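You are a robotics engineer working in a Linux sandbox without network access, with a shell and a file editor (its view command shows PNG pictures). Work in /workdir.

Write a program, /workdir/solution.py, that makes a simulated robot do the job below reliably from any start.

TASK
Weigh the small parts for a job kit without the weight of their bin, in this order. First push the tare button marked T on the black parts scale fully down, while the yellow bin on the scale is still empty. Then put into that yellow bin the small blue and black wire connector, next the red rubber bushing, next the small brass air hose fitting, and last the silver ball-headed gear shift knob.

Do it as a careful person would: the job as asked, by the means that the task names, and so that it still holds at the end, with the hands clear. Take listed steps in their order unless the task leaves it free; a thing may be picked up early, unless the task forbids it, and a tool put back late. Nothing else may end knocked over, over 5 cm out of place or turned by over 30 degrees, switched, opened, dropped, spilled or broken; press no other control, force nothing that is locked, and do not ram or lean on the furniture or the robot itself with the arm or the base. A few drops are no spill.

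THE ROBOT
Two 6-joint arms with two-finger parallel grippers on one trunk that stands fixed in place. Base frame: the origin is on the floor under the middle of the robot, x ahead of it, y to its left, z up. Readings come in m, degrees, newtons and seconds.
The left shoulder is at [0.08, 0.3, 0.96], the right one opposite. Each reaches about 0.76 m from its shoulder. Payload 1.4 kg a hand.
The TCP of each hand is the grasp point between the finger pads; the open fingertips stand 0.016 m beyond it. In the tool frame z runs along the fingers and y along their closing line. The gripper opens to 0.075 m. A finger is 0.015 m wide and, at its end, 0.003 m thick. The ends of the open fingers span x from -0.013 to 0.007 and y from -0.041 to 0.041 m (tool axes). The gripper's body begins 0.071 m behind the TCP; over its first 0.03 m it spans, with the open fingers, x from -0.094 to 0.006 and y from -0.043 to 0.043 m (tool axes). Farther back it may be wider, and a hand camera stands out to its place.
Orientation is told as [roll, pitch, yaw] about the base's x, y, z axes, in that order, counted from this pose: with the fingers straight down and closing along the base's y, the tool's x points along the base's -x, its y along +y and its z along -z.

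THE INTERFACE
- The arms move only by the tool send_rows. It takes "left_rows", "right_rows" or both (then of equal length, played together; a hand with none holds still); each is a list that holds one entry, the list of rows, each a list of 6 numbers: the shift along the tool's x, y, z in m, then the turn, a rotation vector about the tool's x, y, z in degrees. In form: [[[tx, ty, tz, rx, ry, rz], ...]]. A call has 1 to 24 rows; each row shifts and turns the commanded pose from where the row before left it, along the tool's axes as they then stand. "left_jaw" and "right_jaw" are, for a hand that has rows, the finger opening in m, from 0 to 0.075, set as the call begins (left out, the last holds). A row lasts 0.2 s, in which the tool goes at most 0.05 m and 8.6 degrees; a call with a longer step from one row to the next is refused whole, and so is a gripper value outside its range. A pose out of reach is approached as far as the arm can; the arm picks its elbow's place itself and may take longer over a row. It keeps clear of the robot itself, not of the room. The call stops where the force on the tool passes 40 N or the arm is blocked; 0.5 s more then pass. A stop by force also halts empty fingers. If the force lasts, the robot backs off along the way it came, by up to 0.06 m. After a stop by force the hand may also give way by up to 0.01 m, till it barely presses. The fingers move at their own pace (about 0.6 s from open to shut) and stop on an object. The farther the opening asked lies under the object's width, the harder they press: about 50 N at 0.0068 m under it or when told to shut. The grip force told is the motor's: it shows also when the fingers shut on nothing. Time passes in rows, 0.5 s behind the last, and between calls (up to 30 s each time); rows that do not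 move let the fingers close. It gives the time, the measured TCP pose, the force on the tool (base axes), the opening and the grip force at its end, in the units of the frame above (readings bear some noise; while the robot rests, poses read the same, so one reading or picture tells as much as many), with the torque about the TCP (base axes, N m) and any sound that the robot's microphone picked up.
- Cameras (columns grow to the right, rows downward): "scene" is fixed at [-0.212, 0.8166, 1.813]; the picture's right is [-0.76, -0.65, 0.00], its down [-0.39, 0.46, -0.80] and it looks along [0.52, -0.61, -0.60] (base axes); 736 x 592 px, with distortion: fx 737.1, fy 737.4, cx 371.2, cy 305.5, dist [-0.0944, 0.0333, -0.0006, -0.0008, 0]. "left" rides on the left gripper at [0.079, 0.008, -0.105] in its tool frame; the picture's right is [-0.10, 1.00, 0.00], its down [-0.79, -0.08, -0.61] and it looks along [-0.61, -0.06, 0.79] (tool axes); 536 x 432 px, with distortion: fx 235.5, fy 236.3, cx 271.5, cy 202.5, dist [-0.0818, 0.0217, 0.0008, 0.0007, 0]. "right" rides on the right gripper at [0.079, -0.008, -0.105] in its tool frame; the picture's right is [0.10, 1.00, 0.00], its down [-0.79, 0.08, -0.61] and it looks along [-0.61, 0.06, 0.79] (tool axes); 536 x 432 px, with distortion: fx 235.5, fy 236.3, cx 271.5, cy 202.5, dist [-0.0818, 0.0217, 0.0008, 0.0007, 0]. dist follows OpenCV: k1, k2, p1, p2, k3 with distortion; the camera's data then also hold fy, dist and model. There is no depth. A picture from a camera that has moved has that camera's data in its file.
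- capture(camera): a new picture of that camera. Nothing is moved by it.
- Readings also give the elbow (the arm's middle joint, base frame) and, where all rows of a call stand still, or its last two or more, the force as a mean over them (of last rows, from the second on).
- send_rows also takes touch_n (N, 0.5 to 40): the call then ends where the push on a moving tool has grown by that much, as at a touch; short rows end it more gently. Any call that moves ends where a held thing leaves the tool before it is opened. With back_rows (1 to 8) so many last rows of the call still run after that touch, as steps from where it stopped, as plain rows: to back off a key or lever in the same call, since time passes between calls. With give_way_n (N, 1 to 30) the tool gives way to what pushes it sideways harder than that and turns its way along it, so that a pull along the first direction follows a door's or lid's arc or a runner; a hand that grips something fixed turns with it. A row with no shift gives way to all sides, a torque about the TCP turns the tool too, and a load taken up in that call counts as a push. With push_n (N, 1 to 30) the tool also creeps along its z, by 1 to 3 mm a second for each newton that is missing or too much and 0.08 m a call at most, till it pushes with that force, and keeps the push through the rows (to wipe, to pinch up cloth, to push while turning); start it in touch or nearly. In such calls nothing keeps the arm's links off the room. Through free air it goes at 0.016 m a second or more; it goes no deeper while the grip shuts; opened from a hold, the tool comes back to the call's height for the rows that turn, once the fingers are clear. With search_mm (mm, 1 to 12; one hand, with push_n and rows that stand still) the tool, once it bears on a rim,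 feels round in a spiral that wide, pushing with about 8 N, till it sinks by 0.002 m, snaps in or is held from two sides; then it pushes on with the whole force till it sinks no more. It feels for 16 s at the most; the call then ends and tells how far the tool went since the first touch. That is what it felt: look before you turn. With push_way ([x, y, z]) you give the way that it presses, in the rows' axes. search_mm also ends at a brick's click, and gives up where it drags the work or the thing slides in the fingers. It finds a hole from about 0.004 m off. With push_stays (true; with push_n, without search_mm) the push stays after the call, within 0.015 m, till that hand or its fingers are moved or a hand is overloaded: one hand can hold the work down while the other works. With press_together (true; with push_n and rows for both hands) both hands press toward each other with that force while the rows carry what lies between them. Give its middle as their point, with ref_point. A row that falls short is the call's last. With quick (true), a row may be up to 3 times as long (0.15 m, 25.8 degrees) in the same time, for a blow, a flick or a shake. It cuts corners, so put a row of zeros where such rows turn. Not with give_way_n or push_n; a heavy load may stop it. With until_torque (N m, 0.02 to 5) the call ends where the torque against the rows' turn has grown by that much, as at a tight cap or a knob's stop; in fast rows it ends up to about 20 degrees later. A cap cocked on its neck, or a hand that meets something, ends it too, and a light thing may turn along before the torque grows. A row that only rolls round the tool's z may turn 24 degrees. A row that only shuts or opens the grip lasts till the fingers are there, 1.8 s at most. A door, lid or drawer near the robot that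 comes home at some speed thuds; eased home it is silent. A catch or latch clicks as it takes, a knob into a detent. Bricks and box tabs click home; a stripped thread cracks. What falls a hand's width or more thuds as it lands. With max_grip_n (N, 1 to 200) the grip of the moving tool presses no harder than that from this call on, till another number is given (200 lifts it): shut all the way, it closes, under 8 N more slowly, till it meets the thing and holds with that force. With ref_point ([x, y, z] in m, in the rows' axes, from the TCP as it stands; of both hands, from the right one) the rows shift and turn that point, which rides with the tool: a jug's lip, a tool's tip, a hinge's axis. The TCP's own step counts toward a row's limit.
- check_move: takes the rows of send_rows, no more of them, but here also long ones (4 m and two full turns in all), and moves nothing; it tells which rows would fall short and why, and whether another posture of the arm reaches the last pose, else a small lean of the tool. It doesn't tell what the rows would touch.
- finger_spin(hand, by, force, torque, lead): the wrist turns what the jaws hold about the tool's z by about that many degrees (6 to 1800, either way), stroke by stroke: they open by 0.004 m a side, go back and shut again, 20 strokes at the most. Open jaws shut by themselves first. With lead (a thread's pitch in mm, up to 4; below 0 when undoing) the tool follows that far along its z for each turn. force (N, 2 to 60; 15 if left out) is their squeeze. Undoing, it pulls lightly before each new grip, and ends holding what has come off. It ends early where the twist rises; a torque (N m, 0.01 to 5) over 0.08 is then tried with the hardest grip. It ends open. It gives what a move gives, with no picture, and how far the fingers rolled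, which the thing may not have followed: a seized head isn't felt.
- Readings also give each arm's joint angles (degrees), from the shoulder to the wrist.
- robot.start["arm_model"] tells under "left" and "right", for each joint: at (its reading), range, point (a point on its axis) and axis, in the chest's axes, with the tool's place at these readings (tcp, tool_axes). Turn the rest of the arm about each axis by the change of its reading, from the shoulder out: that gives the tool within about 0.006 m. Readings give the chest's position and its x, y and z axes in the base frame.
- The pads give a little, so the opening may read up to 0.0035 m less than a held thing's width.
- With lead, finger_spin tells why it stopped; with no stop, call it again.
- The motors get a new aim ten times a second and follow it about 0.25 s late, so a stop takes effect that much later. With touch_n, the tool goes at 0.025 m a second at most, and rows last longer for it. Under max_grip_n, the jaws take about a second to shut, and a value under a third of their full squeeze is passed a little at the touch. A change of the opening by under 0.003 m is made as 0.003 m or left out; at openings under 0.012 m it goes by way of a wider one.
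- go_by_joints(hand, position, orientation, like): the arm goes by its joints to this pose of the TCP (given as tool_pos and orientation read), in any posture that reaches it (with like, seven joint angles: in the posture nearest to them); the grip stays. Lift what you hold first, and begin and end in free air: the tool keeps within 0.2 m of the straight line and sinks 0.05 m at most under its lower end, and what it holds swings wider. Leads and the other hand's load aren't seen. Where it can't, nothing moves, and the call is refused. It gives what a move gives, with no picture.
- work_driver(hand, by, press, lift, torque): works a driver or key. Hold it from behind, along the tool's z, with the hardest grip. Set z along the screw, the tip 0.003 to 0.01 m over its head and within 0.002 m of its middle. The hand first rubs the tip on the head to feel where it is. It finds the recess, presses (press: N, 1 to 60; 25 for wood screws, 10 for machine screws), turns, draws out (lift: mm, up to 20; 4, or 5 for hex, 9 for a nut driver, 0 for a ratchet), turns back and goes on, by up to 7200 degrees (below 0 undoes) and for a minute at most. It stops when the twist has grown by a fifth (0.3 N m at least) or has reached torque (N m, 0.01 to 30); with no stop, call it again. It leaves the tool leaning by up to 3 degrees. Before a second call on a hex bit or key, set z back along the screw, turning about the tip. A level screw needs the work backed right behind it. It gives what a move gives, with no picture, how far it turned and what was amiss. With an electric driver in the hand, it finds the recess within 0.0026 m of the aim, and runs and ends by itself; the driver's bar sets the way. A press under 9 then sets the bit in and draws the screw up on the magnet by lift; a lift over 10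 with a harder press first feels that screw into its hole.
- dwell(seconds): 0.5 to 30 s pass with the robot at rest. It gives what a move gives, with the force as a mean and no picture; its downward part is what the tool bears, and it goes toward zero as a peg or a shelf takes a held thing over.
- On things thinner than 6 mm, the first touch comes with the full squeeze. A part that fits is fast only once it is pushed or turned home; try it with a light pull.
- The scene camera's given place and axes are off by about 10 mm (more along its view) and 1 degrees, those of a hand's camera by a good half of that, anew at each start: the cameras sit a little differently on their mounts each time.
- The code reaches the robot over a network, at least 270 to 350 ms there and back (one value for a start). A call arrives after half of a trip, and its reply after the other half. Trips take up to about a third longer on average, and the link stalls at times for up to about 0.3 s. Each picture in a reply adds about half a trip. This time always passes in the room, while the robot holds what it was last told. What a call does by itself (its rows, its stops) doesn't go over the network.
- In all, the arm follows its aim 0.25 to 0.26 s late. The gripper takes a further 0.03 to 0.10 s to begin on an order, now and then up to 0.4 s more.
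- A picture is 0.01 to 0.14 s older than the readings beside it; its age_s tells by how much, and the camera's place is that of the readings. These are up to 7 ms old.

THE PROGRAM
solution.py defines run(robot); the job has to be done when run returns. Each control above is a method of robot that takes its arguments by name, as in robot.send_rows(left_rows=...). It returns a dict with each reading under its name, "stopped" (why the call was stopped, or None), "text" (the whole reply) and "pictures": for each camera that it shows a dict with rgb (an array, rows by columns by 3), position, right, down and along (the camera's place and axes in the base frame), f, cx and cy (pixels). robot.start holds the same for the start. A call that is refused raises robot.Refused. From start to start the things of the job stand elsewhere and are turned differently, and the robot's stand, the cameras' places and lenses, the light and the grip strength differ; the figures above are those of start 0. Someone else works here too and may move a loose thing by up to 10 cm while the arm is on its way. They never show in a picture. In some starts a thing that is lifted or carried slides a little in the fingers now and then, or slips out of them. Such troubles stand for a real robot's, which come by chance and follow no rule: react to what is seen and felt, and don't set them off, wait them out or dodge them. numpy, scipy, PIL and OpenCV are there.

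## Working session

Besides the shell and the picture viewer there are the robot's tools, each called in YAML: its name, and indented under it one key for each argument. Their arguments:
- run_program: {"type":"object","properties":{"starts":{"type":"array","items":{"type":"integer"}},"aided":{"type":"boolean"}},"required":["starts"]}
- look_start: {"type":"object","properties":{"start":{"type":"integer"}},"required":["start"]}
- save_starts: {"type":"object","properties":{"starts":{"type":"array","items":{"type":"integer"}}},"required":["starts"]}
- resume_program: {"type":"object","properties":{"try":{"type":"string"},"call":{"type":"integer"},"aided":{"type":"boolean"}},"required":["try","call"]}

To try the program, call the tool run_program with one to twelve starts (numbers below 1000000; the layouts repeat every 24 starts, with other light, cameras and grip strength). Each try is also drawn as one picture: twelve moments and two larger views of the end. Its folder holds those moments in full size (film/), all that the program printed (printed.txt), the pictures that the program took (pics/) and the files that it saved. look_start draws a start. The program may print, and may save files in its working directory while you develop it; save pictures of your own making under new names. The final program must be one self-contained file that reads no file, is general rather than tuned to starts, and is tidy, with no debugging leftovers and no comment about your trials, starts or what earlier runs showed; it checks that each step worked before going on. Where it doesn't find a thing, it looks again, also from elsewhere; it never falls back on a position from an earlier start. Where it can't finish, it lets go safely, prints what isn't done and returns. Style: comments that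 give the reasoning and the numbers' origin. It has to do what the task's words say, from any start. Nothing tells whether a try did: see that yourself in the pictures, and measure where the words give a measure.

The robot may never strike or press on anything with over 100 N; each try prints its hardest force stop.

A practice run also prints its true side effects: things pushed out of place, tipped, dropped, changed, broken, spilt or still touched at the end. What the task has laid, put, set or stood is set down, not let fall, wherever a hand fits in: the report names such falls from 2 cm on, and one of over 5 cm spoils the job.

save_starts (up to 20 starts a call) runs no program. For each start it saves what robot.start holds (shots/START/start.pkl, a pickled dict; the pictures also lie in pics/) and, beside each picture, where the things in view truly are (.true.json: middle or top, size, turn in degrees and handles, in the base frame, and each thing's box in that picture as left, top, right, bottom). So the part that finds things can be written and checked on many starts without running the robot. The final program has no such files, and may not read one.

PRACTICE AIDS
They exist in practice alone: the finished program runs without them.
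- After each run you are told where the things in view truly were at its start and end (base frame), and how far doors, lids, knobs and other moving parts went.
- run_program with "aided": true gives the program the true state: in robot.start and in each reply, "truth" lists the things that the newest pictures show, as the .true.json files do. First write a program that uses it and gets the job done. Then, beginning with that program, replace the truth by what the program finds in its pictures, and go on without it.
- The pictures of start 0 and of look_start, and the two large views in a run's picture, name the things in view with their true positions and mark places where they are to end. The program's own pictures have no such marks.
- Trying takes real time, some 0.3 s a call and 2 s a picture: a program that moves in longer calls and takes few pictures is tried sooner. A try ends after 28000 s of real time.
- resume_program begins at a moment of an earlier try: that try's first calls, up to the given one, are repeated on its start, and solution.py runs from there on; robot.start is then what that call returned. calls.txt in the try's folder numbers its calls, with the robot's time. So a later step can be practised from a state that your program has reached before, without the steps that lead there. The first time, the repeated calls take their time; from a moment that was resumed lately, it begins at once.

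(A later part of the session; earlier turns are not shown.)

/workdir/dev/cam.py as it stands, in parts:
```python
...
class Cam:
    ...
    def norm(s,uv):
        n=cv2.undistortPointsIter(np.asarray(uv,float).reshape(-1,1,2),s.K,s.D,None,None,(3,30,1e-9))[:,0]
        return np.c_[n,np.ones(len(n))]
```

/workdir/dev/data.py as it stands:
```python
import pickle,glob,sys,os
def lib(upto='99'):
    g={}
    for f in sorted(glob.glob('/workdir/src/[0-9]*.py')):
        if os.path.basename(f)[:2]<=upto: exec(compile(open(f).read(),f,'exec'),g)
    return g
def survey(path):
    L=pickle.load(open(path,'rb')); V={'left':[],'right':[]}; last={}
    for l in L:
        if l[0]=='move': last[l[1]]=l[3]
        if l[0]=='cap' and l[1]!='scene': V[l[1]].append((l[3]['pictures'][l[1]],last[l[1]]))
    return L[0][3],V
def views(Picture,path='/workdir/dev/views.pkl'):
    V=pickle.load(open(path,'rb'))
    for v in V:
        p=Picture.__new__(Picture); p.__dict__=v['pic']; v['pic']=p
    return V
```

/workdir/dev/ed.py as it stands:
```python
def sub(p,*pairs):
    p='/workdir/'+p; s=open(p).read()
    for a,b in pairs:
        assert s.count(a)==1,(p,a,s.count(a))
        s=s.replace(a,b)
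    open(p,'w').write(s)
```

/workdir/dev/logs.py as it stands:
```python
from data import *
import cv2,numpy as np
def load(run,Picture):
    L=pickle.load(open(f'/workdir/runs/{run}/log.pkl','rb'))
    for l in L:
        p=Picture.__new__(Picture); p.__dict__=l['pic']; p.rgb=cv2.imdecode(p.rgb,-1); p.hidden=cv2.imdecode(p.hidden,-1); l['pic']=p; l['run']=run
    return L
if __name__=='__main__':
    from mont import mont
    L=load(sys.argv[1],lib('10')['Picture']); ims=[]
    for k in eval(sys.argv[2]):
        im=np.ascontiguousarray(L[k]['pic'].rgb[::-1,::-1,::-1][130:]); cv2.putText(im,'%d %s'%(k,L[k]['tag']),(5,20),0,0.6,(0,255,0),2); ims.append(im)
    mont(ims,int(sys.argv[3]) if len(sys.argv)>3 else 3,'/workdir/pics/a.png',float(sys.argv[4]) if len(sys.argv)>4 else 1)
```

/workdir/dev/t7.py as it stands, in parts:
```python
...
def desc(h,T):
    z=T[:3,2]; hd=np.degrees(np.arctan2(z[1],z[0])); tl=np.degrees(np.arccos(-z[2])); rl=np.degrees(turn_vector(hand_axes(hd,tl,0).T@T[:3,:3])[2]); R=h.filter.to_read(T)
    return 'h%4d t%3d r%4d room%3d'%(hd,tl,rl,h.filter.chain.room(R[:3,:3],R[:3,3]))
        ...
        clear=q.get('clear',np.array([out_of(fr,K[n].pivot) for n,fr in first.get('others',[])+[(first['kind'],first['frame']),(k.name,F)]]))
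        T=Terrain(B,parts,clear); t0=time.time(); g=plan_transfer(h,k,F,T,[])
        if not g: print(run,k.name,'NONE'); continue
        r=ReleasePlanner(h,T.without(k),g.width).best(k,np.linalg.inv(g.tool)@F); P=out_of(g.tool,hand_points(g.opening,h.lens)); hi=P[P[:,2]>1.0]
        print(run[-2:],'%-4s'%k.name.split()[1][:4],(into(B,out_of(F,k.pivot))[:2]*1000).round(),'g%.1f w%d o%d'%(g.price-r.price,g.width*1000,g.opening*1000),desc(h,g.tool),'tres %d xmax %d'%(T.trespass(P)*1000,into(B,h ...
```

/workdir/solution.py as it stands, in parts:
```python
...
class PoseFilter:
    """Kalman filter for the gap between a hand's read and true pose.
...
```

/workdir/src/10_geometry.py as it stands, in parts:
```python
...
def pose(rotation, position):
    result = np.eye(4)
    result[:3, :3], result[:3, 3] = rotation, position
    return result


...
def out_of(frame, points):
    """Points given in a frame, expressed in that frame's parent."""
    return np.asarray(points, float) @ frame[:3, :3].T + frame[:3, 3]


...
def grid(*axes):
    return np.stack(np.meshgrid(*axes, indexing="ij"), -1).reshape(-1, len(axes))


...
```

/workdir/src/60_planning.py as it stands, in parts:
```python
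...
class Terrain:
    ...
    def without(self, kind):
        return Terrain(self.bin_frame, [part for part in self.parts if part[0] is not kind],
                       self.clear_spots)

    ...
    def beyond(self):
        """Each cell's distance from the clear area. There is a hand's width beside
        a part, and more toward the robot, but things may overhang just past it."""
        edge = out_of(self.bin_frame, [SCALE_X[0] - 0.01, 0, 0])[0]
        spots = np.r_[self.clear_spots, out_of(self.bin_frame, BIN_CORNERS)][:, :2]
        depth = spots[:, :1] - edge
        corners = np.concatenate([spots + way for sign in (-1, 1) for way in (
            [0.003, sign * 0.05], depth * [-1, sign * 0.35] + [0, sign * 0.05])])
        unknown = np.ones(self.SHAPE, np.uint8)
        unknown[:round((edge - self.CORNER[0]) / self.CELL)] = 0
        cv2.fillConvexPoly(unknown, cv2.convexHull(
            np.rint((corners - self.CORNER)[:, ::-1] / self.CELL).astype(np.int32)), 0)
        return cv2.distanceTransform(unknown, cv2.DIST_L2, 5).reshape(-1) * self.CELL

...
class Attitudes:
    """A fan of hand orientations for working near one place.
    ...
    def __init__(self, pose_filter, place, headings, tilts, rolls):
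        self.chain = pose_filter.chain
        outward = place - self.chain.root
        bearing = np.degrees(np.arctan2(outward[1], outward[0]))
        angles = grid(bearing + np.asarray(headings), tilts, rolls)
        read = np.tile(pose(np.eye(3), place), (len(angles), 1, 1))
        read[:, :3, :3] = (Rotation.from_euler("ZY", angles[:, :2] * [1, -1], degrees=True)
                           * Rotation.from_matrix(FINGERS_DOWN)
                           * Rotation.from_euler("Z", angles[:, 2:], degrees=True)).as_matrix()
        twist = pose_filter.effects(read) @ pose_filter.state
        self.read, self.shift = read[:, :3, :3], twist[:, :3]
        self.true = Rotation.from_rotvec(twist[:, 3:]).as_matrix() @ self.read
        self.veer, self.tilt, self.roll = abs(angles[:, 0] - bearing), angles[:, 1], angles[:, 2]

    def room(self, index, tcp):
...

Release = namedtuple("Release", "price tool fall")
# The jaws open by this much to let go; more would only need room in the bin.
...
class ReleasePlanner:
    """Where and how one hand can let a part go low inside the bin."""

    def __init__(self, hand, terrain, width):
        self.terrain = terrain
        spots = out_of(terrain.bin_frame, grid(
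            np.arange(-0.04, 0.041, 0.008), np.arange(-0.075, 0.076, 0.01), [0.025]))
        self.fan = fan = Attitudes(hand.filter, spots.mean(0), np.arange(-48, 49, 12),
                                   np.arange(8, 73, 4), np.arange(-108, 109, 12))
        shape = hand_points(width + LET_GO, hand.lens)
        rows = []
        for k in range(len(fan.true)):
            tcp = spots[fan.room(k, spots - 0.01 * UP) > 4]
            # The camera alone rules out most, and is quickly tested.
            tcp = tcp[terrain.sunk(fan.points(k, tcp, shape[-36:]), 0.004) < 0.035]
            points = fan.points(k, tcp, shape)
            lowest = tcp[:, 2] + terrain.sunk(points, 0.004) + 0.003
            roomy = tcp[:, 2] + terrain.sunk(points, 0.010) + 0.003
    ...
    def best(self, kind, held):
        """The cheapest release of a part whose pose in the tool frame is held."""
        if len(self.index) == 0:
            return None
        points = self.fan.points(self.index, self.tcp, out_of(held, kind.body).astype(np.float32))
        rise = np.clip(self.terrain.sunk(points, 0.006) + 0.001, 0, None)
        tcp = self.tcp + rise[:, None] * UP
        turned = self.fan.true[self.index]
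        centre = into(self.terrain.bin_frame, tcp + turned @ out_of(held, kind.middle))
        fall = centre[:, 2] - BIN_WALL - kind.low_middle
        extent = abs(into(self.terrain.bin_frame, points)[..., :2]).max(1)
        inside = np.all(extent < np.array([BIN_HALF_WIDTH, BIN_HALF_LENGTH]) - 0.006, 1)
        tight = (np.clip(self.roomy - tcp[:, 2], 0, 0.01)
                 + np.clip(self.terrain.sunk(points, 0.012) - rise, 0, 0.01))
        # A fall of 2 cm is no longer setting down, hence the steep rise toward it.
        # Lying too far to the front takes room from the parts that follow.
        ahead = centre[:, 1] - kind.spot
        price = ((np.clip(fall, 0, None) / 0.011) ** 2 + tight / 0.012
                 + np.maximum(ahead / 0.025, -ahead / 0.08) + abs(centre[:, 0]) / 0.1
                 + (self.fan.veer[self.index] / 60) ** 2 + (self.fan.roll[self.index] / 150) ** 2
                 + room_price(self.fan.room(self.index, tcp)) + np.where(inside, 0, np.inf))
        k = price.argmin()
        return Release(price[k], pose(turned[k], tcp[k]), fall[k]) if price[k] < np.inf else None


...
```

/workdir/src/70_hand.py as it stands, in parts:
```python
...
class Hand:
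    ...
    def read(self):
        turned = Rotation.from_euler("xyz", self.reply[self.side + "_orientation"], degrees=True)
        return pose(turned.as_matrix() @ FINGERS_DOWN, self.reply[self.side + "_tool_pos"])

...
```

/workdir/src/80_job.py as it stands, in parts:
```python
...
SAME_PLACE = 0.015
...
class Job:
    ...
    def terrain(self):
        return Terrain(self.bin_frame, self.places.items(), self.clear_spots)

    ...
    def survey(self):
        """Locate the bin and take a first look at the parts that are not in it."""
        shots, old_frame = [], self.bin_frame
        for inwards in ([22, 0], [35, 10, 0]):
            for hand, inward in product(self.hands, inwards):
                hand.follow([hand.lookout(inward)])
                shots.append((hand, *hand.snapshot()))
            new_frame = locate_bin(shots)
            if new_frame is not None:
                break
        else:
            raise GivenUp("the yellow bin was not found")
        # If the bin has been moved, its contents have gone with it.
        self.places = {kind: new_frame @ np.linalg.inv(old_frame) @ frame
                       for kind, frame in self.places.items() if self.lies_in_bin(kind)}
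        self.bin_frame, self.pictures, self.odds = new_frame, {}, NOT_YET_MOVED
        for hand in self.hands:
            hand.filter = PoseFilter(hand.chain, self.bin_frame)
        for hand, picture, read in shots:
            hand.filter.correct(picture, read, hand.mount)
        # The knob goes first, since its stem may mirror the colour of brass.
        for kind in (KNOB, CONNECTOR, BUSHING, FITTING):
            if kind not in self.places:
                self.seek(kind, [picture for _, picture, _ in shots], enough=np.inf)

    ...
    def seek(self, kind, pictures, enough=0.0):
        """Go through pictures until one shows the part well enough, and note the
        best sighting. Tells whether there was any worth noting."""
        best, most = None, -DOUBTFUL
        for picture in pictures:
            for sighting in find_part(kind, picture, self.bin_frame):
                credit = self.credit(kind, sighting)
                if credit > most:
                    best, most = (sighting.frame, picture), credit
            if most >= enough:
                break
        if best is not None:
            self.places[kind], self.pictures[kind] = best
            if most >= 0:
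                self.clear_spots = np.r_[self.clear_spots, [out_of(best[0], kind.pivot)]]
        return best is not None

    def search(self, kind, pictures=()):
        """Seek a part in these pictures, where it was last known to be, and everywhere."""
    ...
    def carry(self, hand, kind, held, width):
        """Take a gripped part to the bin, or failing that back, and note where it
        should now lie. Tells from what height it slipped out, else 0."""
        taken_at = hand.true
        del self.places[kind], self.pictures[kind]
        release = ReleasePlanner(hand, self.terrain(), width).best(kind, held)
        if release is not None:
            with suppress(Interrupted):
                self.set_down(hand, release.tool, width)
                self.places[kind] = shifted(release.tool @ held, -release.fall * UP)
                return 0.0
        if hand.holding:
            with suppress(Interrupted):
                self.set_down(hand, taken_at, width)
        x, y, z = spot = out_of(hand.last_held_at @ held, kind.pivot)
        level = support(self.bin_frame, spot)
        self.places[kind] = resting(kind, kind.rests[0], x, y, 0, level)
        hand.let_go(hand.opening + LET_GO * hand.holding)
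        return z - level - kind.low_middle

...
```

```bash
cd /workdir/dev; python - <<'E'
from ed import sub
sub('src/60_planning.py',("[0.003, sign * 0.05], depth","[0, sign * 0.05], depth"))
sub('src/80_job.py',("""            if most >= 0:
                self.clear_spots = np.r_[self.clear_spots, [out_of(best[0], kind.pivot)]]
""","""            if most >= 0:
                spot = out_of(best[0], kind.pivot)
                elsewhere = np.linalg.norm(self.clear_spots - spot, axis=1) > SAME_PLACE
                self.clear_spots = np.r_[self.clear_spots[elsewhere], [spot]]
"""))
E
cat >> data.py <<'E'
def dedupe(c):
    return np.array([p for i,p in enumerate(c) if not any(np.linalg.norm(p-q)<0.015 for q in c[i+1:])])
E
sed -i 's/T=Terrain(B,parts,clear)/T=Terrain(B,parts,dedupe(clear))/' t7.py t8.py
python t8.py 012_start65; python t8.py 011_start41; time python t7.py k 012_start65 011_start41 012_start64 011_start40 012_start27 012_start29 012_start36
```

```text
Traceback (most recent call last):
  File "/workdir/dev/t8.py", line 12, in <module>
    T=Terrain(B,parts,dedupe(clear)); RP=ReleasePlanner(h,T.without(k),0.032)
                      ~~~~~~^^^^^^^
  File "/workdir/dev/data.py", line 19, in dedupe
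    return np.array([p for i,p in enumerate(c) if not any(np.linalg.norm(p-q)<0.015 for q in c[i+1:])])
           ^^
NameError: name 'np' is not defined
Traceback (most recent call last):
  File "/workdir/dev/t8.py", line 12, in <module>
    T=Terrain(B,parts,dedupe(clear)); RP=ReleasePlanner(h,T.without(k),0.032)
                      ~~~~~~^^^^^^^
  File "/workdir/dev/data.py", line 19, in dedupe
    return np.array([p for i,p in enumerate(c) if not any(np.linalg.norm(p-q)<0.015 for q in c[i+1:])])
           ^^
NameError: name 'np' is not defined
Traceback (most recent call last):
  File "/workdir/dev/t7.py", line 18, in <module>
    T=Terrain(B,parts,dedupe(clear)); t0=time.time(); g=plan_transfer(h,k,F,T,[])
                      ~~~~~~^^^^^^^
  File "/workdir/dev/data.py", line 19, in dedupe
    return np.array([p for i,p in enumerate(c) if not any(np.linalg.norm(p-q)<0.015 for q in c[i+1:])])
           ^^
NameError: name 'np' is not defined

real	0m0.405s
user	0m0.551s
sys	0m0.056s
```

```bash
cd /workdir/dev; sed -i '1i import numpy as np' data.py; python t8.py 012_start65; echo; python t8.py 011_start41; time python t7.py k 012_start65 011_start41 012_start64 011_start40 012_start27 012_start29 012_start36
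```

```text
g5.0 o44 h -17 t 56 r   0 room 47 [ 3.  0. 12.] tres 7 xmax 75 r3.2 fall 18
g6.6 o44 h -17 t 52 r  -1 room 40 [-1.  0.  7.] tres 10 xmax 80 r3.4 fall 13
g8.0 o44 h -25 t 58 r  14 room 51 [ 2. -0. 11.] tres 10 xmax 81 r3.4 fall 15

g4.8 o44 h -16 t 54 r   0 room 44 [ 2.  0. 12.] tres 6 xmax 75 r3.2 fall 10
g6.9 o44 h -21 t 54 r   6 room 44 [-0. -0.  7.] tres 10 xmax 80 r2.9 fall 13
65 knob [ 70. 123.] g5.0 w32 o44 h -17 t 56 r   0 room 47 tres 7 xmax 74 | r3.2 fall 18 h -27 t 52 r -60 room 49 8s
41 knob [ 69. 123.] g4.8 w32 o44 h -16 t 54 r   0 room 44 tres 6 xmax 74 | r3.2 fall 10 h -65 t 49 r -51 room  7 8s
64 knob [ 45. 174.] g3.2 w32 o56 h  -5 t 56 r -17 room  8 tres 0 xmax 42 | r5.3 fall 22 h -56 t 65 r  38 room 14 3s
40 knob [ 43. 175.] g4.3 w32 o56 h  -4 t 57 r -25 room 12 tres 0 xmax 45 | r4.0 fall 19 h -67 t 76 r  16 room 15 3s
27 knob [ 44. 159.] g4.1 w32 o56 h  -7 t 56 r -24 room  4 tres 0 xmax 43 | r10.4 fall 33 h -44 t 61 r -60 room 10 3s
29 knob [ 43. 125.] g3.4 w32 o56 h -20 t 57 r   0 room 21 tres 5 xmax 48 | r4.7 fall 19 h -32 t 55 r -46 room  9 4s
36 knob [ 54. 132.] g2.4 w32 o56 h -13 t 56 r   2 room 37 tres 5 xmax 58 | r5.2 fall 21 h   2 t 56 r  -9 room 15 6s
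real	0m35.623s
user	0m34.828s
sys	0m0.947s
```

```bash
cd /workdir/dev
grep -h "set down" ../runs/01[012]_*/out.txt | awk '{print $NF, $0}' | sort -n | tail -25; for d in ../runs/01[12]_*; do echo $d $(grep -i -h "fell\|fall\|drop" $d/*.txt | grep -v "set down" | head -3); done; ls ../runs/012_start27
```

```text
18   set down left h-42 t56 r-12 room8 [-3, -44, 36] yaw 157 tilt 25 fall 18
18   set down left h-66 t53 r24 room26 [-1, 45, 36] yaw -142 tilt 63 fall 18
19   set down left h-33 t54 r-40 room13 [2, 53, 37] yaw 43 tilt 33 fall 19
19   set down left h-39 t56 r30 room21 [8, 70, 34] yaw -142 tilt 28 fall 19
19   set down right h35 t59 r20 room10 [14, 11, 35] yaw -40 tilt 19 fall 19
19   set down right h44 t44 r-60 room12 [4, -41, 34] yaw 5 tilt 43 fall 19
19   set down right h44 t48 r-25 room10 [1, -48, 34] yaw -14 tilt 34 fall 19
20   set down left h-27 t57 r-34 room27 [-16, 53, 38] yaw 112 tilt 41 fall 20
20   set down left h-48 t61 r-24 room5 [12, -50, 35] yaw -157 tilt 34 fall 20
20   set down left h-52 t68 r-31 room13 [-9, 15, 38] yaw 149 tilt 44 fall 20
20   set down right h10 t56 r8 room6 [17, -13, 36] yaw -39 tilt 3 fall 20
21   set down left h-32 t59 r-59 room25 [6, 52, 39] yaw 53 tilt 43 fall 21
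21   set down left h-44 t49 r-45 room17 [-10, 49, 39] yaw 51 tilt 44 fall 21
21   set down left h-47 t56 r-51 room19 [-13, 51, 39] yaw 130 tilt 44 fall 21
21   set down left h-56 t73 r15 room13 [21, 49, 36] yaw -123 tilt 25 fall 21
21   set down left h-81 t72 r-9 room13 [-11, 51, 39] yaw 132 tilt 26 fall 21
23   set down left h-44 t50 r-57 room21 [-15, 56, 41] yaw 60 tilt 52 fall 23
23   set down right h0 t56 r-3 room5 [17, -28, 38] yaw -89 tilt 33 fall 23
24   set down left h-55 t65 r26 room9 [-8, 58, 42] yaw -146 tilt 39 fall 24
24   set down left h-68 t76 r28 room19 [-5, 60, 42] yaw -148 tilt 52 fall 24
28   set down right h14 t57 r8 room5 [10, -21, 44] yaw -54 tilt 15 fall 28
29   set down left h-56 t70 r11 room17 [4, 66, 44] yaw -156 tilt 30 fall 29
30   set down right h47 t51 r-51 room8 [9, -22, 45] yaw -53 tilt 43 fall 30
31   set down right h40 t55 r25 room9 [11, -18, 46] yaw 171 tilt 21 fall 31
35   set down left h-45 t61 r-60 room8 [2, 45, 53] yaw -7 tilt 30 fall 35
../runs/011_start26
../runs/011_start30
../runs/011_start32
../runs/011_start33
../runs/011_start35
../runs/011_start38
../runs/011_start40
../runs/011_start41
../runs/012_start25
../runs/012_start27
../runs/012_start29
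../runs/012_start31
../runs/012_start34
../runs/012_start36
../runs/012_start64
../runs/012_start65
calls.txt
film
film.png
log.pkl
out.txt
pics
plans.pkl
printed.txt
solution.py
```

```bash
cd /workdir/dev; python - <<'E'
from ed import sub
sub('src/60_planning.py',
("""        angles = grid(bearing + np.asarray(headings), tilts, rolls)
""","""        self.angles = grid(headings, tilts, rolls)
        self.veer, self.tilt, self.roll = self.angles.T
        angles = self.angles + [bearing, 0, 0]
"""),
("""        self.veer, self.tilt, self.roll = abs(angles[:, 0] - bearing), angles[:, 1], angles[:, 2]
""",""),
('''Release = namedtuple("Release", "price tool fall")''','''Release = namedtuple("Release", "price tool fall angles")'''),
('''    """Where and how one hand can let a part go low inside the bin."""

    def __init__(self, hand, terrain, width):
        self.terrain = terrain
        spots = out_of(terrain.bin_frame, grid(
            np.arange(-0.04, 0.041, 0.008), np.arange(-0.075, 0.076, 0.01), [0.025]))
        self.fan = fan = Attitudes(hand.filter, spots.mean(0), np.arange(-48, 49, 12),
                                   np.arange(8, 73, 4), np.arange(-108, 109, 12))
''','''    """Where and how one hand can let a part go low inside the bin: anywhere in
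    coarse steps, or in fine ones near an earlier answer."""

    def __init__(self, hand, terrain, width, near=None):
        self.terrain = terrain
        middle = out_of(terrain.bin_frame, [0, 0, 0.025])
        if near is None:
            spots = out_of(terrain.bin_frame, grid(
                np.arange(-0.04, 0.041, 0.008), np.arange(-0.075, 0.076, 0.01), [0.025]))
            angles = np.arange(-48, 49, 12), np.arange(8, 73, 4), np.arange(-108, 109, 12)
        else:
            steps = np.arange(-3, 4)
            spots = [*near.tool[:2, 3], middle[2]] + grid(0.002 * steps, 0.002 * steps, [0])
            angles = near.angles[:, None] + np.outer([3, 1, 3], steps)
        self.fan = fan = Attitudes(hand.filter, middle, *angles)
'''),
('''        return Release(price[k], pose(turned[k], tcp[k]), fall[k]) if price[k] < np.inf else None
''','''        release = Release(price[k], pose(turned[k], tcp[k]), fall[k], self.fan.angles[self.index[k]])
        return release if price[k] < np.inf else None


def plan_release(hand, kind, held, terrain, width):
    """The best release for a part in the hand, or None."""
    release = None
    for _ in range(3):
        release = ReleasePlanner(hand, terrain, width, release).best(kind, held)
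        if release is None:
            break
    return release
'''))
sub('src/80_job.py',("release = ReleasePlanner(hand, self.terrain(), width).best(kind, held)","release = plan_release(hand, kind, held, self.terrain(), width)"))
E
grep -n "veer" ../src/*.py
python - <<'E'
s=open('t7.py').read()
s=s.replace("; P=out_of(g.tool","; r2=plan_release(h,k,np.linalg.inv(g.tool)@F,T.without(k),g.width); P=out_of(g.tool").replace("desc(h,r.tool),'%.0fs'","desc(h,r.tool),'| r%.1f fall %d'%(r2.price,r2.fall*1000),desc(h,r2.tool),'%.0fs'")
open('t7.py','w').write(s)
E
time python t7.py cbfk 012_start64 012_start27 012_start29 012_start36 012_start65 | cut -c1-220
```

```text
../src/60_planning.py:101:        self.veer, self.tilt, self.roll = self.angles.T
../src/60_planning.py:140:        base = (grip.price + (skew / 14) ** 2 + (slant / 16) ** 2 + (fan.veer / 60) ** 2
../src/60_planning.py:231:                 + (self.fan.veer[self.index] / 60) ** 2 + (self.fan.roll[self.index] / 150) ** 2
../src/60_planning.py:275:    price = (fan.tilt / 30 + (fan.veer / 30) ** 2 + (fan.roll / 40) ** 2
../src/60_planning.py:300:                 + (fan.roll[k] / 400) ** 2 + (fan.veer[k] / 200) ** 2)
64 conn [-100. -127.] g2.3 w8 o32 h  29 t 39 r   1 room 56 tres 0 xmax -55 | r2.0 fall 10 h   9 t 49 r  11 room 13 | r1.7 fall 10 h  12 t 51 r   5 room 16 17s
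64 bush [ -68. -200.] g1.0 w33 o57 h  -8 t 45 r   0 room 63 tres 0 xmax -52 | r3.8 fall 12 h  21 t 53 r  12 room 17 | r3.4 fall 5 h  21 t 50 r  18 room  8 11s
64 fitt [-24. 274.] g1.1 w11 o35 h -14 t 56 r   0 room 55 tres 0 xmax -19 | r5.5 fall 17 h -56 t 69 r  14 room  7 | r5.1 fall 15 h -56 t 69 r  14 room  6 9s
64 knob [ 45. 174.] g3.2 w32 o56 h  -5 t 56 r -17 room  8 tres 0 xmax 42 | r5.3 fall 22 h -56 t 65 r  38 room 14 | r4.6 fall 20 h -62 t 68 r  30 room 17 6s
27 conn [ -63. -195.] g2.2 w8 o32 h  14 t 42 r  -5 room 57 tres 0 xmax -45 | r2.9 fall 14 h  17 t 48 r  14 room 17 | r2.3 fall 9 h  11 t 46 r   8 room  8 19s
27 bush [  36. -217.] g1.5 w33 o57 h  -7 t 48 r   2 room 23 tres 0 xmax 44 | r3.8 fall 11 h  29 t 52 r  14 room 13 | r3.5 fall 10 h  20 t 51 r  11 room 12 10s
27 fitt [-31. 311.] g1.6 w11 o35 h  -7 t 52 r   0 room 54 tres 0 xmax -29 | r6.8 fall 22 h -56 t 70 r  11 room 19 | r5.9 fall 18 h -53 t 64 r  17 room  4 8s
27 knob [ 44. 159.] g4.1 w32 o56 h  -7 t 56 r -24 room  4 tres 0 xmax 43 | r10.4 fall 33 h -44 t 61 r -60 room 10 | r9.2 fall 30 h -38 t 59 r -45 room  7 5s
29 conn [-105. -149.] g2.2 w8 o32 h -23 t 41 r   4 room 54 tres 0 xmax -53 | r2.8 fall 12 h   9 t 52 r  -1 room 18 | r2.3 fall 10 h   0 t 51 r   0 room 10 16s
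29 bush [  -2. -216.] g1.5 w33 o57 h -10 t 44 r  -2 room 38 tres 0 xmax 14 | r3.2 fall 14 h  21 t 52 r  10 room 18 | r2.3 fall 7 h  21 t 50 r  13 room 13 10s
29 fitt [-57. 241.] g1.2 w11 o35 h   3 t 47 r   1 room 56 tres 0 xmax -47 | r3.8 fall 14 h -56 t 62 r  24 room 17 | r3.4 fall 10 h -59 t 61 r  18 room  8 11s
29 knob [ 43. 125.] g3.4 w32 o56 h -20 t 57 r   0 room 21 tres 5 xmax 48 | r4.7 fall 19 h -32 t 55 r -46 room  9 | r3.6 fall 16 h -32 t 58 r -38 room 21 7s
36 conn [-101. -218.] g2.1 w8 o32 h -11 t 31 r   0 room 44 tres 0 xmax -70 | r4.1 fall 17 h  36 t 39 r -61 room 19 | r3.7 fall 16 h  38 t 40 r -50 room 15 26s
36 bush [  16. -212.] g0.9 w33 o57 h  -8 t 46 r   0 room 43 tres 0 xmax 31 | r4.0 fall 7 h  46 t 55 r  32 room 20 | r3.5 fall 6 h  34 t 51 r  24 room 15 13s
36 fitt [ 18. 191.] g0.8 w12 o36 h   0 t 48 r   2 room 43 tres 0 xmax 22 | r2.8 fall 11 h -32 t 48 r -57 room 14 | r2.7 fall 11 h -32 t 48 r -57 room 18 16s
36 knob [ 54. 132.] g2.4 w32 o56 h -13 t 56 r   2 room 37 tres 5 xmax 58 | r5.2 fall 21 h   2 t 56 r  -9 room 15 | r4.0 fall 16 h  -3 t 52 r  -6 room  5 10s
65 conn [ -64. -171.] g2.1 w8 o32 h  -5 t 19 r  21 room 19 tres 0 xmax 3 | r4.5 fall 19 h  44 t 48 r -37 room 10 | r4.1 fall 18 h  35 t 45 r -49 room 11 17s
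65 bush [  25. -204.] g1.6 w33 o57 h  -6 t 46 r  -1 room 36 tres 0 xmax 35 | r3.5 fall 8 h  31 t 52 r  22 room  4 | r2.9 fall 6 h  28 t 52 r  16 room  4 10s
65 fitt [-114.  259.] g0.6 w12 o36 h   4 t  8 r  48 room 20 tres 0 xmax -26 | r2.2 fall 9 h -13 t 36 r -35 room 16 | r1.9 fall 9 h -30 t 36 r -37 room 18 27s
65 knob [ 70. 123.] g5.0 w32 o44 h -17 t 56 r   0 room 47 tres 7 xmax 74 | r3.2 fall 18 h -27 t 52 r -60 room 49 | r2.8 fall 16 h -24 t 54 r -54 room 52 13s
real	4m20.692s
user	4m13.293s
sys	0m6.238s
```

```bash
cd /workdir; grep -n "plan_release" src/*.py; cat src/[0-9]*.py dev/spy.py > solution.py; python -c "import ast;ast.parse(open('solution.py').read())"; awk 'length>100{print FILENAME": "FNR": "length}' src/*.py
```

```text
src/60_planning.py:238:def plan_release(hand, kind, held, terrain, width):
src/80_job.py:292:        release = plan_release(hand, kind, held, self.terrain(), width)
src/50_vision.py: 166: 101
src/50_vision.py: 169: 103
src/50_vision.py: 193: 101
src/60_planning.py: 234: 101
src/70_hand.py: 145: 101
```

```bash
cd /workdir/dev; python - <<'E'
from ed import sub
sub('src/80_job.py',("""            hand.filter = PoseFilter(hand.chain, self.bin_frame)
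""","""            hand.filter, hand.terrain = PoseFilter(hand.chain, self.bin_frame), self.terrain()
"""))
E
cd ..; cat src/[0-9]*.py dev/spy.py > solution.py; python -c "import solution" ; rm -f out.txt
```

```text
(no output)
```

run_program:
  starts: [89,113,51,53,60,43]
  aided: true

```text
start 89: the program ran to its end; ended at 354 s after 144 calls; force stops 0; side effects: none; picture: runs/014_start89/film.png
truly, at the start (base frame, m): parts scale tare button middle [0.494, -0.015, 0.949], slid to -0.0 (shut 0.0, open 0.002); wire connector middle [0.533, -0.128, 0.947], turned -104.0 degrees; parts bin middle [0.598, 0.04, 0.986], turned 180.0 degrees; sway bar bushing middle [0.623, -0.164, 0.943], turned -127.0 degrees; air fitting middle [0.483, 0.298, 0.949], turned -112.0 degrees; shift knob middle [0.661, 0.182, 0.947], turned 114.0 degrees; onboard air compressor middle [0.67, -0.312, 0.984], turned -170.0 degrees; wheel cleaner bottle middle [0.577, 0.513, 1.042], turned -120.0 degrees; parts scale middle [0.58, 0.04, 0.939], turned -90.0 degrees; shop vacuum switch middle [0.582, 0.025, 0.677], turned to -0.0 degrees (shut 0.0, open 50.0); vacuum floor nozzle middle [0.694, 0.218, 0.673], turned -90.0 degrees
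truly, at the end (base frame, m): parts scale tare button middle [0.494, -0.015, 0.949], slid to -0.0 (shut 0.0, open 0.002); wire connector middle [0.609, 0.019, 0.968], turned -83.0 degrees; parts bin middle [0.599, 0.039, 0.985], turned 180.0 degrees; sway bar bushing middle [0.611, 0.056, 0.972], turned -113.0 degrees; air fitting middle [0.62, 0.089, 0.97], turned -168.0 degrees; shift knob middle [0.573, -0.006, 0.968], turned 112.0 degrees; onboard air compressor middle [0.67, -0.312, 0.984], turned -170.0 degrees; wheel cleaner bottle middle [0.577, 0.513, 1.042], turned -120.0 degrees; parts scale middle [0.58, 0.04, 0.939], turned -90.0 degrees; bench grinder switch middle [0.759, 0.315, 0.961], turned to -0.0 degrees (shut 0.0, open 50.0); sunglasses middle [0.745, -0.16, 0.95], turned -180.0 degrees; race number card middle [0.653, 0.008, 0.93], its own corners [[0.539, -0.044, 0.931], [0.735, -0.086, 0.93], [0.766, 0.06, 0.93], [0.571, 0.103, 0.93]], 100% lying open; compressor bracket middle [0.689, -0.594, 0.974], turned -165.0 degrees; bench grinder stone middle [0.845, 0.18, 1.045], turned to 0.0 degrees (shut 0.0, open 360.0)
truly, parts that move: parts scale tare button slides from 0 (shut) to 2 (open) mm: -0 at the start, -0 to 2 on the way, -0 at the end; shop vacuum switch turns from 0 (shut) to 50 (open) degrees: -0 at the start, -0 to -0 on the way, -0 at the end; bench grinder switch turns from 0 (shut) to 50 (open) degrees: -0 at the start, -0 to -0 on the way, -0 at the end; bench grinder stone turns from 0 (shut) to 360 (open) degrees: 0 at the start, 0 to 0 on the way, 0 at the end; bench grinder wire wheel turns from 0 (shut) to 360 (open) degrees: 0 at the start, 0 to 0 on the way, 0 at the end

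start 113: the program ran to its end; ended at 320 s after 131 calls; force stops 0; side effects: none; picture: runs/014_start113/film.png
truly, at the start (base frame, m): parts scale tare button middle [0.494, -0.015, 0.949], slid to -0.0 (shut 0.0, open 0.002); wire connector middle [0.533, -0.128, 0.947], turned -104.0 degrees; parts bin middle [0.598, 0.04, 0.986], turned 180.0 degrees; sway bar bushing middle [0.623, -0.164, 0.943], turned -127.0 degrees; air fitting middle [0.483, 0.298, 0.949], turned -112.0 degrees; shift knob middle [0.661, 0.182, 0.947], turned 114.0 degrees; onboard air compressor middle [0.67, -0.312, 0.984], turned -170.0 degrees; wheel cleaner bottle middle [0.577, 0.513, 1.042], turned -120.0 degrees; parts scale middle [0.58, 0.04, 0.939], turned -90.0 degrees; vacuum floor nozzle middle [0.694, 0.218, 0.673], turned -90.0 degrees
truly, at the end (base frame, m): parts scale tare button middle [0.494, -0.015, 0.949], slid to -0.0 (shut 0.0, open 0.002); wire connector middle [0.62, -0.006, 0.968], turned 8.0 degrees; parts bin middle [0.598, 0.04, 0.985], turned -180.0 degrees; sway bar bushing middle [0.616, 0.045, 0.964], turned -111.0 degrees; air fitting middle [0.587, 0.078, 0.97], turned -121.0 degrees; shift knob middle [0.602, 0.09, 0.968], turned 148.0 degrees; onboard air compressor middle [0.67, -0.312, 0.984], turned -170.0 degrees; wheel cleaner bottle middle [0.577, 0.513, 1.042], turned -120.0 degrees; parts scale middle [0.58, 0.04, 0.939], turned -90.0 degrees; bench grinder switch middle [0.759, 0.315, 0.961], turned to -0.0 degrees (shut 0.0, open 50.0); sunglasses middle [0.745, -0.16, 0.95], turned -180.0 degrees; race number card middle [0.653, 0.008, 0.93], its own corners [[0.539, -0.044, 0.931], [0.735, -0.086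, 0.93], [0.766, 0.06, 0.93], [0.571, 0.103, 0.93]], 100% lying open; compressor bracket middle [0.689, -0.594, 0.974], turned -165.0 degrees; bench grinder stone middle [0.845, 0.18, 1.045], turned to 0.0 degrees (shut 0.0, open 360.0)
truly, parts that move: parts scale tare button slides from 0 (shut) to 2 (open) mm: -0 at the start, -0 to 2 on the way, -0 at the end; bench grinder switch turns from 0 (shut) to 50 (open) degrees: -0 at the start, -0 to -0 on the way, -0 at the end; bench grinder stone turns from 0 (shut) to 360 (open) degrees: 0 at the start, 0 to 0 on the way, 0 at the end; shop vacuum switch turns from 0 (shut) to 50 (open) degrees: -0 at the start, -0 to -0 on the way, -0 at the end; bench grinder wire wheel turns from 0 (shut) to 360 (open) degrees: 0 at the start, 0 to 0 on the way, 0 at the end

start 51: the program ran to its end; ended at 265 s after 117 calls; force stops 0; side effects: none; picture: runs/014_start51/film.png
truly, at the start (base frame, m): parts scale tare button middle [0.544, -0.165, 0.949], slid to -0.0 (shut 0.0, open 0.002); wire connector middle [0.586, -0.305, 0.947], turned 121.0 degrees; parts bin middle [0.648, -0.11, 0.986], turned 180.0 degrees; sway bar bushing middle [0.685, -0.326, 0.943], turned 128.0 degrees; air fitting middle [0.616, 0.201, 0.949], turned 133.0 degrees; shift knob middle [0.71, 0.053, 0.947], turned 7.0 degrees; wheel cleaner bottle middle [0.627, 0.363, 1.042], turned -120.0 degrees; parts scale middle [0.63, -0.11, 0.939], turned -90.0 degrees; bench vise screw handle middle [0.461, 0.62, 0.94], turned to -0.0 degrees (shut -1800.0, open 3600.0); race number card middle [0.703, -0.142, 0.93], its own corners [[0.589, -0.194, 0.931], [0.785, -0.236, 0.93], [0.816, -0.09, 0.93], [0.621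, -0.048, 0.93]], 100% lying open; onboard air compressor middle [0.72, -0.462, 0.984], turned -170.0 degrees; shop vacuum switch middle [0.632, -0.125, 0.677], turned to -0.0 degrees (shut 0.0, open 50.0); bench vise jaw middle [0.55, 0.62, 1.014], slid to 0.03 (shut 0.0, open 0.09); sunglasses middle [0.795, -0.31, 0.95], turned -180.0 degrees; bench grinder switch middle [0.809, 0.165, 0.961], turned to -0.0 degrees (shut 0.0, open 50.0)
truly, at the end (base frame, m): parts scale tare button middle [0.544, -0.165, 0.949], slid to -0.0 (shut 0.0, open 0.002); wire connector middle [0.669, -0.158, 0.968], turned 120.0 degrees; parts bin middle [0.648, -0.11, 0.985], turned 180.0 degrees; sway bar bushing middle [0.667, -0.086, 0.964], turned 153.0 degrees; air fitting middle [0.67, -0.045, 0.97], turned 84.0 degrees; shift knob middle [0.657, -0.056, 0.966], turned 0.0 degrees; wheel cleaner bottle middle [0.627, 0.363, 1.042], turned -120.0 degrees; parts scale middle [0.63, -0.11, 0.939], turned -90.0 degrees; onboard air compressor middle [0.72, -0.462, 0.984], turned -170.0 degrees; bench vise jaw middle [0.55, 0.62, 1.014], slid to 0.03 (shut 0.0, open 0.09); bench vise screw handle middle [0.461, 0.62, 0.94], turned to -0.0 degrees (shut -1800.0, open 3600.0); race number card middle [0.703, -0.142, 0.93], its own corners [[0.589, -0.194, 0.931], [0.785, -0.236, 0.93], [0.816, -0.09, 0.93], [0.621, -0.048, 0.93]], 100% lying open; sunglasses middle [0.795, -0.31, 0.95], turned -180.0 degrees; bench grinder switch middle [0.809, 0.165, 0.961], turned to -0.0 degrees (shut 0.0, open 50.0)
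truly, parts that move: parts scale tare button slides from 0 (shut) to 2 (open) mm: -0 at the start, -0 to 2 on the way, -0 at the end; bench vise screw handle turns from -1800 (shut) to 3600 (open) degrees: -0 at the start, -0 to -0 on the way, -0 at the end; shop vacuum switch turns from 0 (shut) to 50 (open) degrees: -0 at the start, -0 to -0 on the way, -0 at the end; bench vise jaw slides from 0 (shut) to 90 (open) mm: 30 at the start, 30 to 30 on the way, 30 at the end; bench grinder switch turns from 0 (shut) to 50 (open) degrees: -0 at the start, -0 to -0 on the way, -0 at the end; bench grinder stone turns from 0 (shut) to 360 (open) degrees: 0 at the start, 0 to 0 on the way, 0 at the end; bench grinder wire wheel turns from 0 (shut) to 360 (open) degrees: 0 at the start, 0 to 0 on the way, 0 at the end

start 53: the program ran to its end; ended at 275 s after 122 calls; force stops 0; side effects: none; picture: runs/014_start53/film.png
truly, at the start (base frame, m): parts scale tare button middle [0.544, -0.115, 0.949], slid to -0.0 (shut 0.0, open 0.002); wire connector middle [0.541, -0.208, 0.947], turned -35.0 degrees; parts bin middle [0.648, -0.06, 0.986], turned 180.0 degrees; sway bar bushing middle [0.646, -0.275, 0.943], turned 42.0 degrees; air fitting middle [0.587, 0.184, 0.949], turned -125.0 degrees; shift knob middle [0.701, 0.081, 0.947], turned 43.0 degrees; wheel cleaner bottle middle [0.627, 0.413, 1.042], turned -120.0 degrees; parts scale middle [0.63, -0.06, 0.939], turned -90.0 degrees; onboard air compressor middle [0.72, -0.412, 0.984], turned -170.0 degrees; race number card middle [0.703, -0.092, 0.93], its own corners [[0.589, -0.144, 0.931], [0.785, -0.186, 0.93], [0.816, -0.04, 0.93], [0.621, 0.003, 0.93]], 100% lying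 open; bench vise screw handle middle [0.461, 0.67, 0.94], turned to -0.0 degrees (shut -1800.0, open 3600.0); shop vacuum switch middle [0.632, -0.075, 0.677], turned to -0.0 degrees (shut 0.0, open 50.0); sunglasses middle [0.795, -0.26, 0.95], turned -180.0 degrees; bench vise jaw middle [0.55, 0.67, 1.014], slid to 0.03 (shut 0.0, open 0.09); vacuum floor nozzle middle [0.744, 0.118, 0.673], turned -90.0 degrees
truly, at the end (base frame, m): parts scale tare button middle [0.544, -0.115, 0.949], slid to -0.0 (shut 0.0, open 0.002); wire connector middle [0.647, -0.095, 0.968], turned -21.0 degrees; parts bin middle [0.648, -0.06, 0.985], turned 180.0 degrees; sway bar bushing middle [0.664, -0.05, 0.964], turned 64.0 degrees; air fitting middle [0.675, -0.008, 0.97], turned -169.0 degrees; shift knob middle [0.642, -0.016, 0.968], turned 55.0 degrees; wheel cleaner bottle middle [0.627, 0.413, 1.042], turned -120.0 degrees; onboard air compressor middle [0.72, -0.412, 0.984], turned -170.0 degrees; parts scale middle [0.63, -0.06, 0.939], turned -90.0 degrees; race number card middle [0.703, -0.092, 0.93], its own corners [[0.589, -0.144, 0.931], [0.785, -0.186, 0.93], [0.816, -0.04, 0.93], [0.621, 0.003, 0.93]], 100% lying open; bench vise jaw middle [0.55, 0.67, 1.014], slid to 0.03 (shut 0.0, open 0.09); sunglasses middle [0.795, -0.26, 0.95], turned -180.0 degrees; bench vise screw handle middle [0.461, 0.67, 0.94], turned to -0.0 degrees (shut -1800.0, open 3600.0); bench grinder switch middle [0.809, 0.215, 0.961], turned to -0.0 degrees (shut 0.0, open 50.0)
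truly, parts that move: parts scale tare button slides from 0 (shut) to 2 (open) mm: -0 at the start, -0 to 2 on the way, -0 at the end; bench vise screw handle turns from -1800 (shut) to 3600 (open) degrees: -0 at the start, -0 to -0 on the way, -0 at the end; shop vacuum switch turns from 0 (shut) to 50 (open) degrees: -0 at the start, -0 to -0 on the way, -0 at the end; bench vise jaw slides from 0 (shut) to 90 (open) mm: 30 at the start, 30 to 30 on the way, 30 at the end; bench grinder switch turns from 0 (shut) to 50 (open) degrees: -0 at the start, -0 to -0 on the way, -0 at the end; bench grinder stone turns from 0 (shut) to 360 (open) degrees: 0 at the start, 0 to 0 on the way, 0 at the end; bench grinder wire wheel turns from 0 (shut) to 360 (open) degrees: 0 at the start, 0 to 0 on the way, 0 at the end

start 60: the program ran to its end; ended at 271 s after 117 calls; force stops 0; side effects: none; picture: runs/014_start60/film.png
truly, at the start (base frame, m): parts scale tare button middle [0.494, -0.115, 0.949], slid to -0.0 (shut 0.0, open 0.002); wire connector middle [0.497, -0.275, 0.947], turned -147.0 degrees; parts bin middle [0.598, -0.06, 0.986], turned 180.0 degrees; sway bar bushing middle [0.615, -0.271, 0.943], turned 118.0 degrees; air fitting middle [0.616, 0.131, 0.949], turned 89.0 degrees; shift knob middle [0.632, 0.069, 0.947], turned -166.0 degrees; wheel cleaner bottle middle [0.577, 0.413, 1.042], turned -120.0 degrees; parts scale middle [0.58, -0.06, 0.939], turned -90.0 degrees; onboard air compressor middle [0.67, -0.412, 0.984], turned -170.0 degrees; race number card middle [0.653, -0.092, 0.93], its own corners [[0.539, -0.144, 0.931], [0.735, -0.186, 0.93], [0.766, -0.04, 0.93], [0.571, 0.003, 0.93]], 100% lying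 open; shop vacuum switch middle [0.582, -0.075, 0.677], turned to -0.0 degrees (shut 0.0, open 50.0); sunglasses middle [0.745, -0.26, 0.95], turned -180.0 degrees
truly, at the end (base frame, m): parts scale tare button middle [0.494, -0.115, 0.949], slid to -0.0 (shut 0.0, open 0.002); wire connector middle [0.613, -0.091, 0.968], turned -52.0 degrees; parts bin middle [0.597, -0.06, 0.985], turned 179.0 degrees; sway bar bushing middle [0.603, -0.083, 0.978], turned 123.0 degrees; air fitting middle [0.593, -0.043, 0.97], turned 70.0 degrees; shift knob middle [0.593, -0.024, 0.968], turned -164.0 degrees; onboard air compressor middle [0.67, -0.412, 0.984], turned -170.0 degrees; parts scale middle [0.58, -0.06, 0.939], turned -90.0 degrees; race number card middle [0.653, -0.092, 0.93], its own corners [[0.539, -0.144, 0.931], [0.735, -0.186, 0.93], [0.766, -0.04, 0.93], [0.571, 0.003, 0.93]], 100% lying open; sunglasses middle [0.745, -0.26, 0.95], turned -180.0 degrees; bench grinder switch middle [0.759, 0.215, 0.961], turned to -0.0 degrees (shut 0.0, open 50.0); bench grinder wire wheel middle [0.845, 0.35, 1.045], turned to 0.0 degrees (shut 0.0, open 360.0)
truly, parts that move: parts scale tare button slides from 0 (shut) to 2 (open) mm: -0 at the start, -0 to 2 on the way, -0 at the end; shop vacuum switch turns from 0 (shut) to 50 (open) degrees: -0 at the start, -0 to -0 on the way, -0 at the end; bench grinder switch turns from 0 (shut) to 50 (open) degrees: -0 at the start, -0 to -0 on the way, -0 at the end; bench grinder wire wheel turns from 0 (shut) to 360 (open) degrees: 0 at the start, 0 to 0 on the way, 0 at the end; bench vise jaw slides from 0 (shut) to 90 (open) mm: 30 at the start, 30 to 30 on the way, 30 at the end; bench vise screw handle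 turns from -1800 (shut) to 3600 (open) degrees: -0 at the start, -0 to -0 on the way, -0 at the end; bench grinder stone turns from 0 (shut) to 360 (open) degrees: 0 at the start, 0 to 0 on the way, 0 at the end

start 43: the program ran to its end; ended at 290 s after 120 calls; force stops 0; side effects: none; picture: runs/014_start43/film.png
truly, at the start (base frame, m): parts scale tare button middle [0.494, -0.015, 0.949], slid to -0.0 (shut 0.0, open 0.002); wire connector middle [0.491, -0.131, 0.947], turned 84.0 degrees; parts bin middle [0.598, 0.04, 0.986], turned 180.0 degrees; sway bar bushing middle [0.632, -0.194, 0.943], turned 164.0 degrees; air fitting middle [0.578, 0.257, 0.949], turned -33.0 degrees; shift knob middle [0.528, 0.19, 0.947], turned 36.0 degrees; onboard air compressor middle [0.67, -0.312, 0.984], turned -170.0 degrees; wheel cleaner bottle middle [0.577, 0.513, 1.042], turned -120.0 degrees; parts scale middle [0.58, 0.04, 0.939], turned -90.0 degrees; shop vacuum switch middle [0.582, 0.025, 0.677], turned to -0.0 degrees (shut 0.0, open 50.0); vacuum floor nozzle middle [0.694, 0.218, 0.673], turned -90.0 degrees
truly, at the end (base frame, m): parts scale tare button middle [0.494, -0.015, 0.949], slid to -0.0 (shut 0.0, open 0.002); wire connector middle [0.618, -0.01, 0.968], turned 73.0 degrees; parts bin middle [0.598, 0.041, 0.985], turned -180.0 degrees; sway bar bushing middle [0.616, 0.062, 0.964], turned -168.0 degrees; air fitting middle [0.584, 0.012, 0.97], turned -56.0 degrees; shift knob middle [0.595, 0.08, 0.968], turned 24.0 degrees; onboard air compressor middle [0.67, -0.312, 0.984], turned -170.0 degrees; wheel cleaner bottle middle [0.577, 0.513, 1.042], turned -120.0 degrees; parts scale middle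 [0.58, 0.04, 0.939], turned -90.0 degrees; bench grinder switch middle [0.759, 0.315, 0.961], turned to -0.0 degrees (shut 0.0, open 50.0); sunglasses middle [0.745, -0.16, 0.95], turned 180.0 degrees; race number card middle [0.653, 0.008, 0.93], its own corners [[0.539, -0.044, 0.931], [0.735, -0.086, 0.93], [0.766, 0.06, 0.93], [0.571, 0.103, 0.93]], 100% lying open; compressor bracket middle [0.689, -0.594, 0.974], turned -165.0 degrees; bench grinder stone middle [0.845, 0.18, 1.045], turned to 0.0 degrees (shut 0.0, open 360.0)
truly, parts that move: parts scale tare button slides from 0 (shut) to 2 (open) mm: -0 at the start, -0 to 2 on the way, -0 at the end; shop vacuum switch turns from 0 (shut) to 50 (open) degrees: -0 at the start, -0 to -0 on the way, -0 at the end; bench grinder switch turns from 0 (shut) to 50 (open) degrees: -0 at the start, -0 to -0 on the way, -0 at the end; bench grinder stone turns from 0 (shut) to 360 (open) degrees: 0 at the start, 0 to 0 on the way, 0 at the end; bench grinder wire wheel turns from 0 (shut) to 360 (open) degrees: 0 at the start, 0 to 0 on the way, 0 at the end
```

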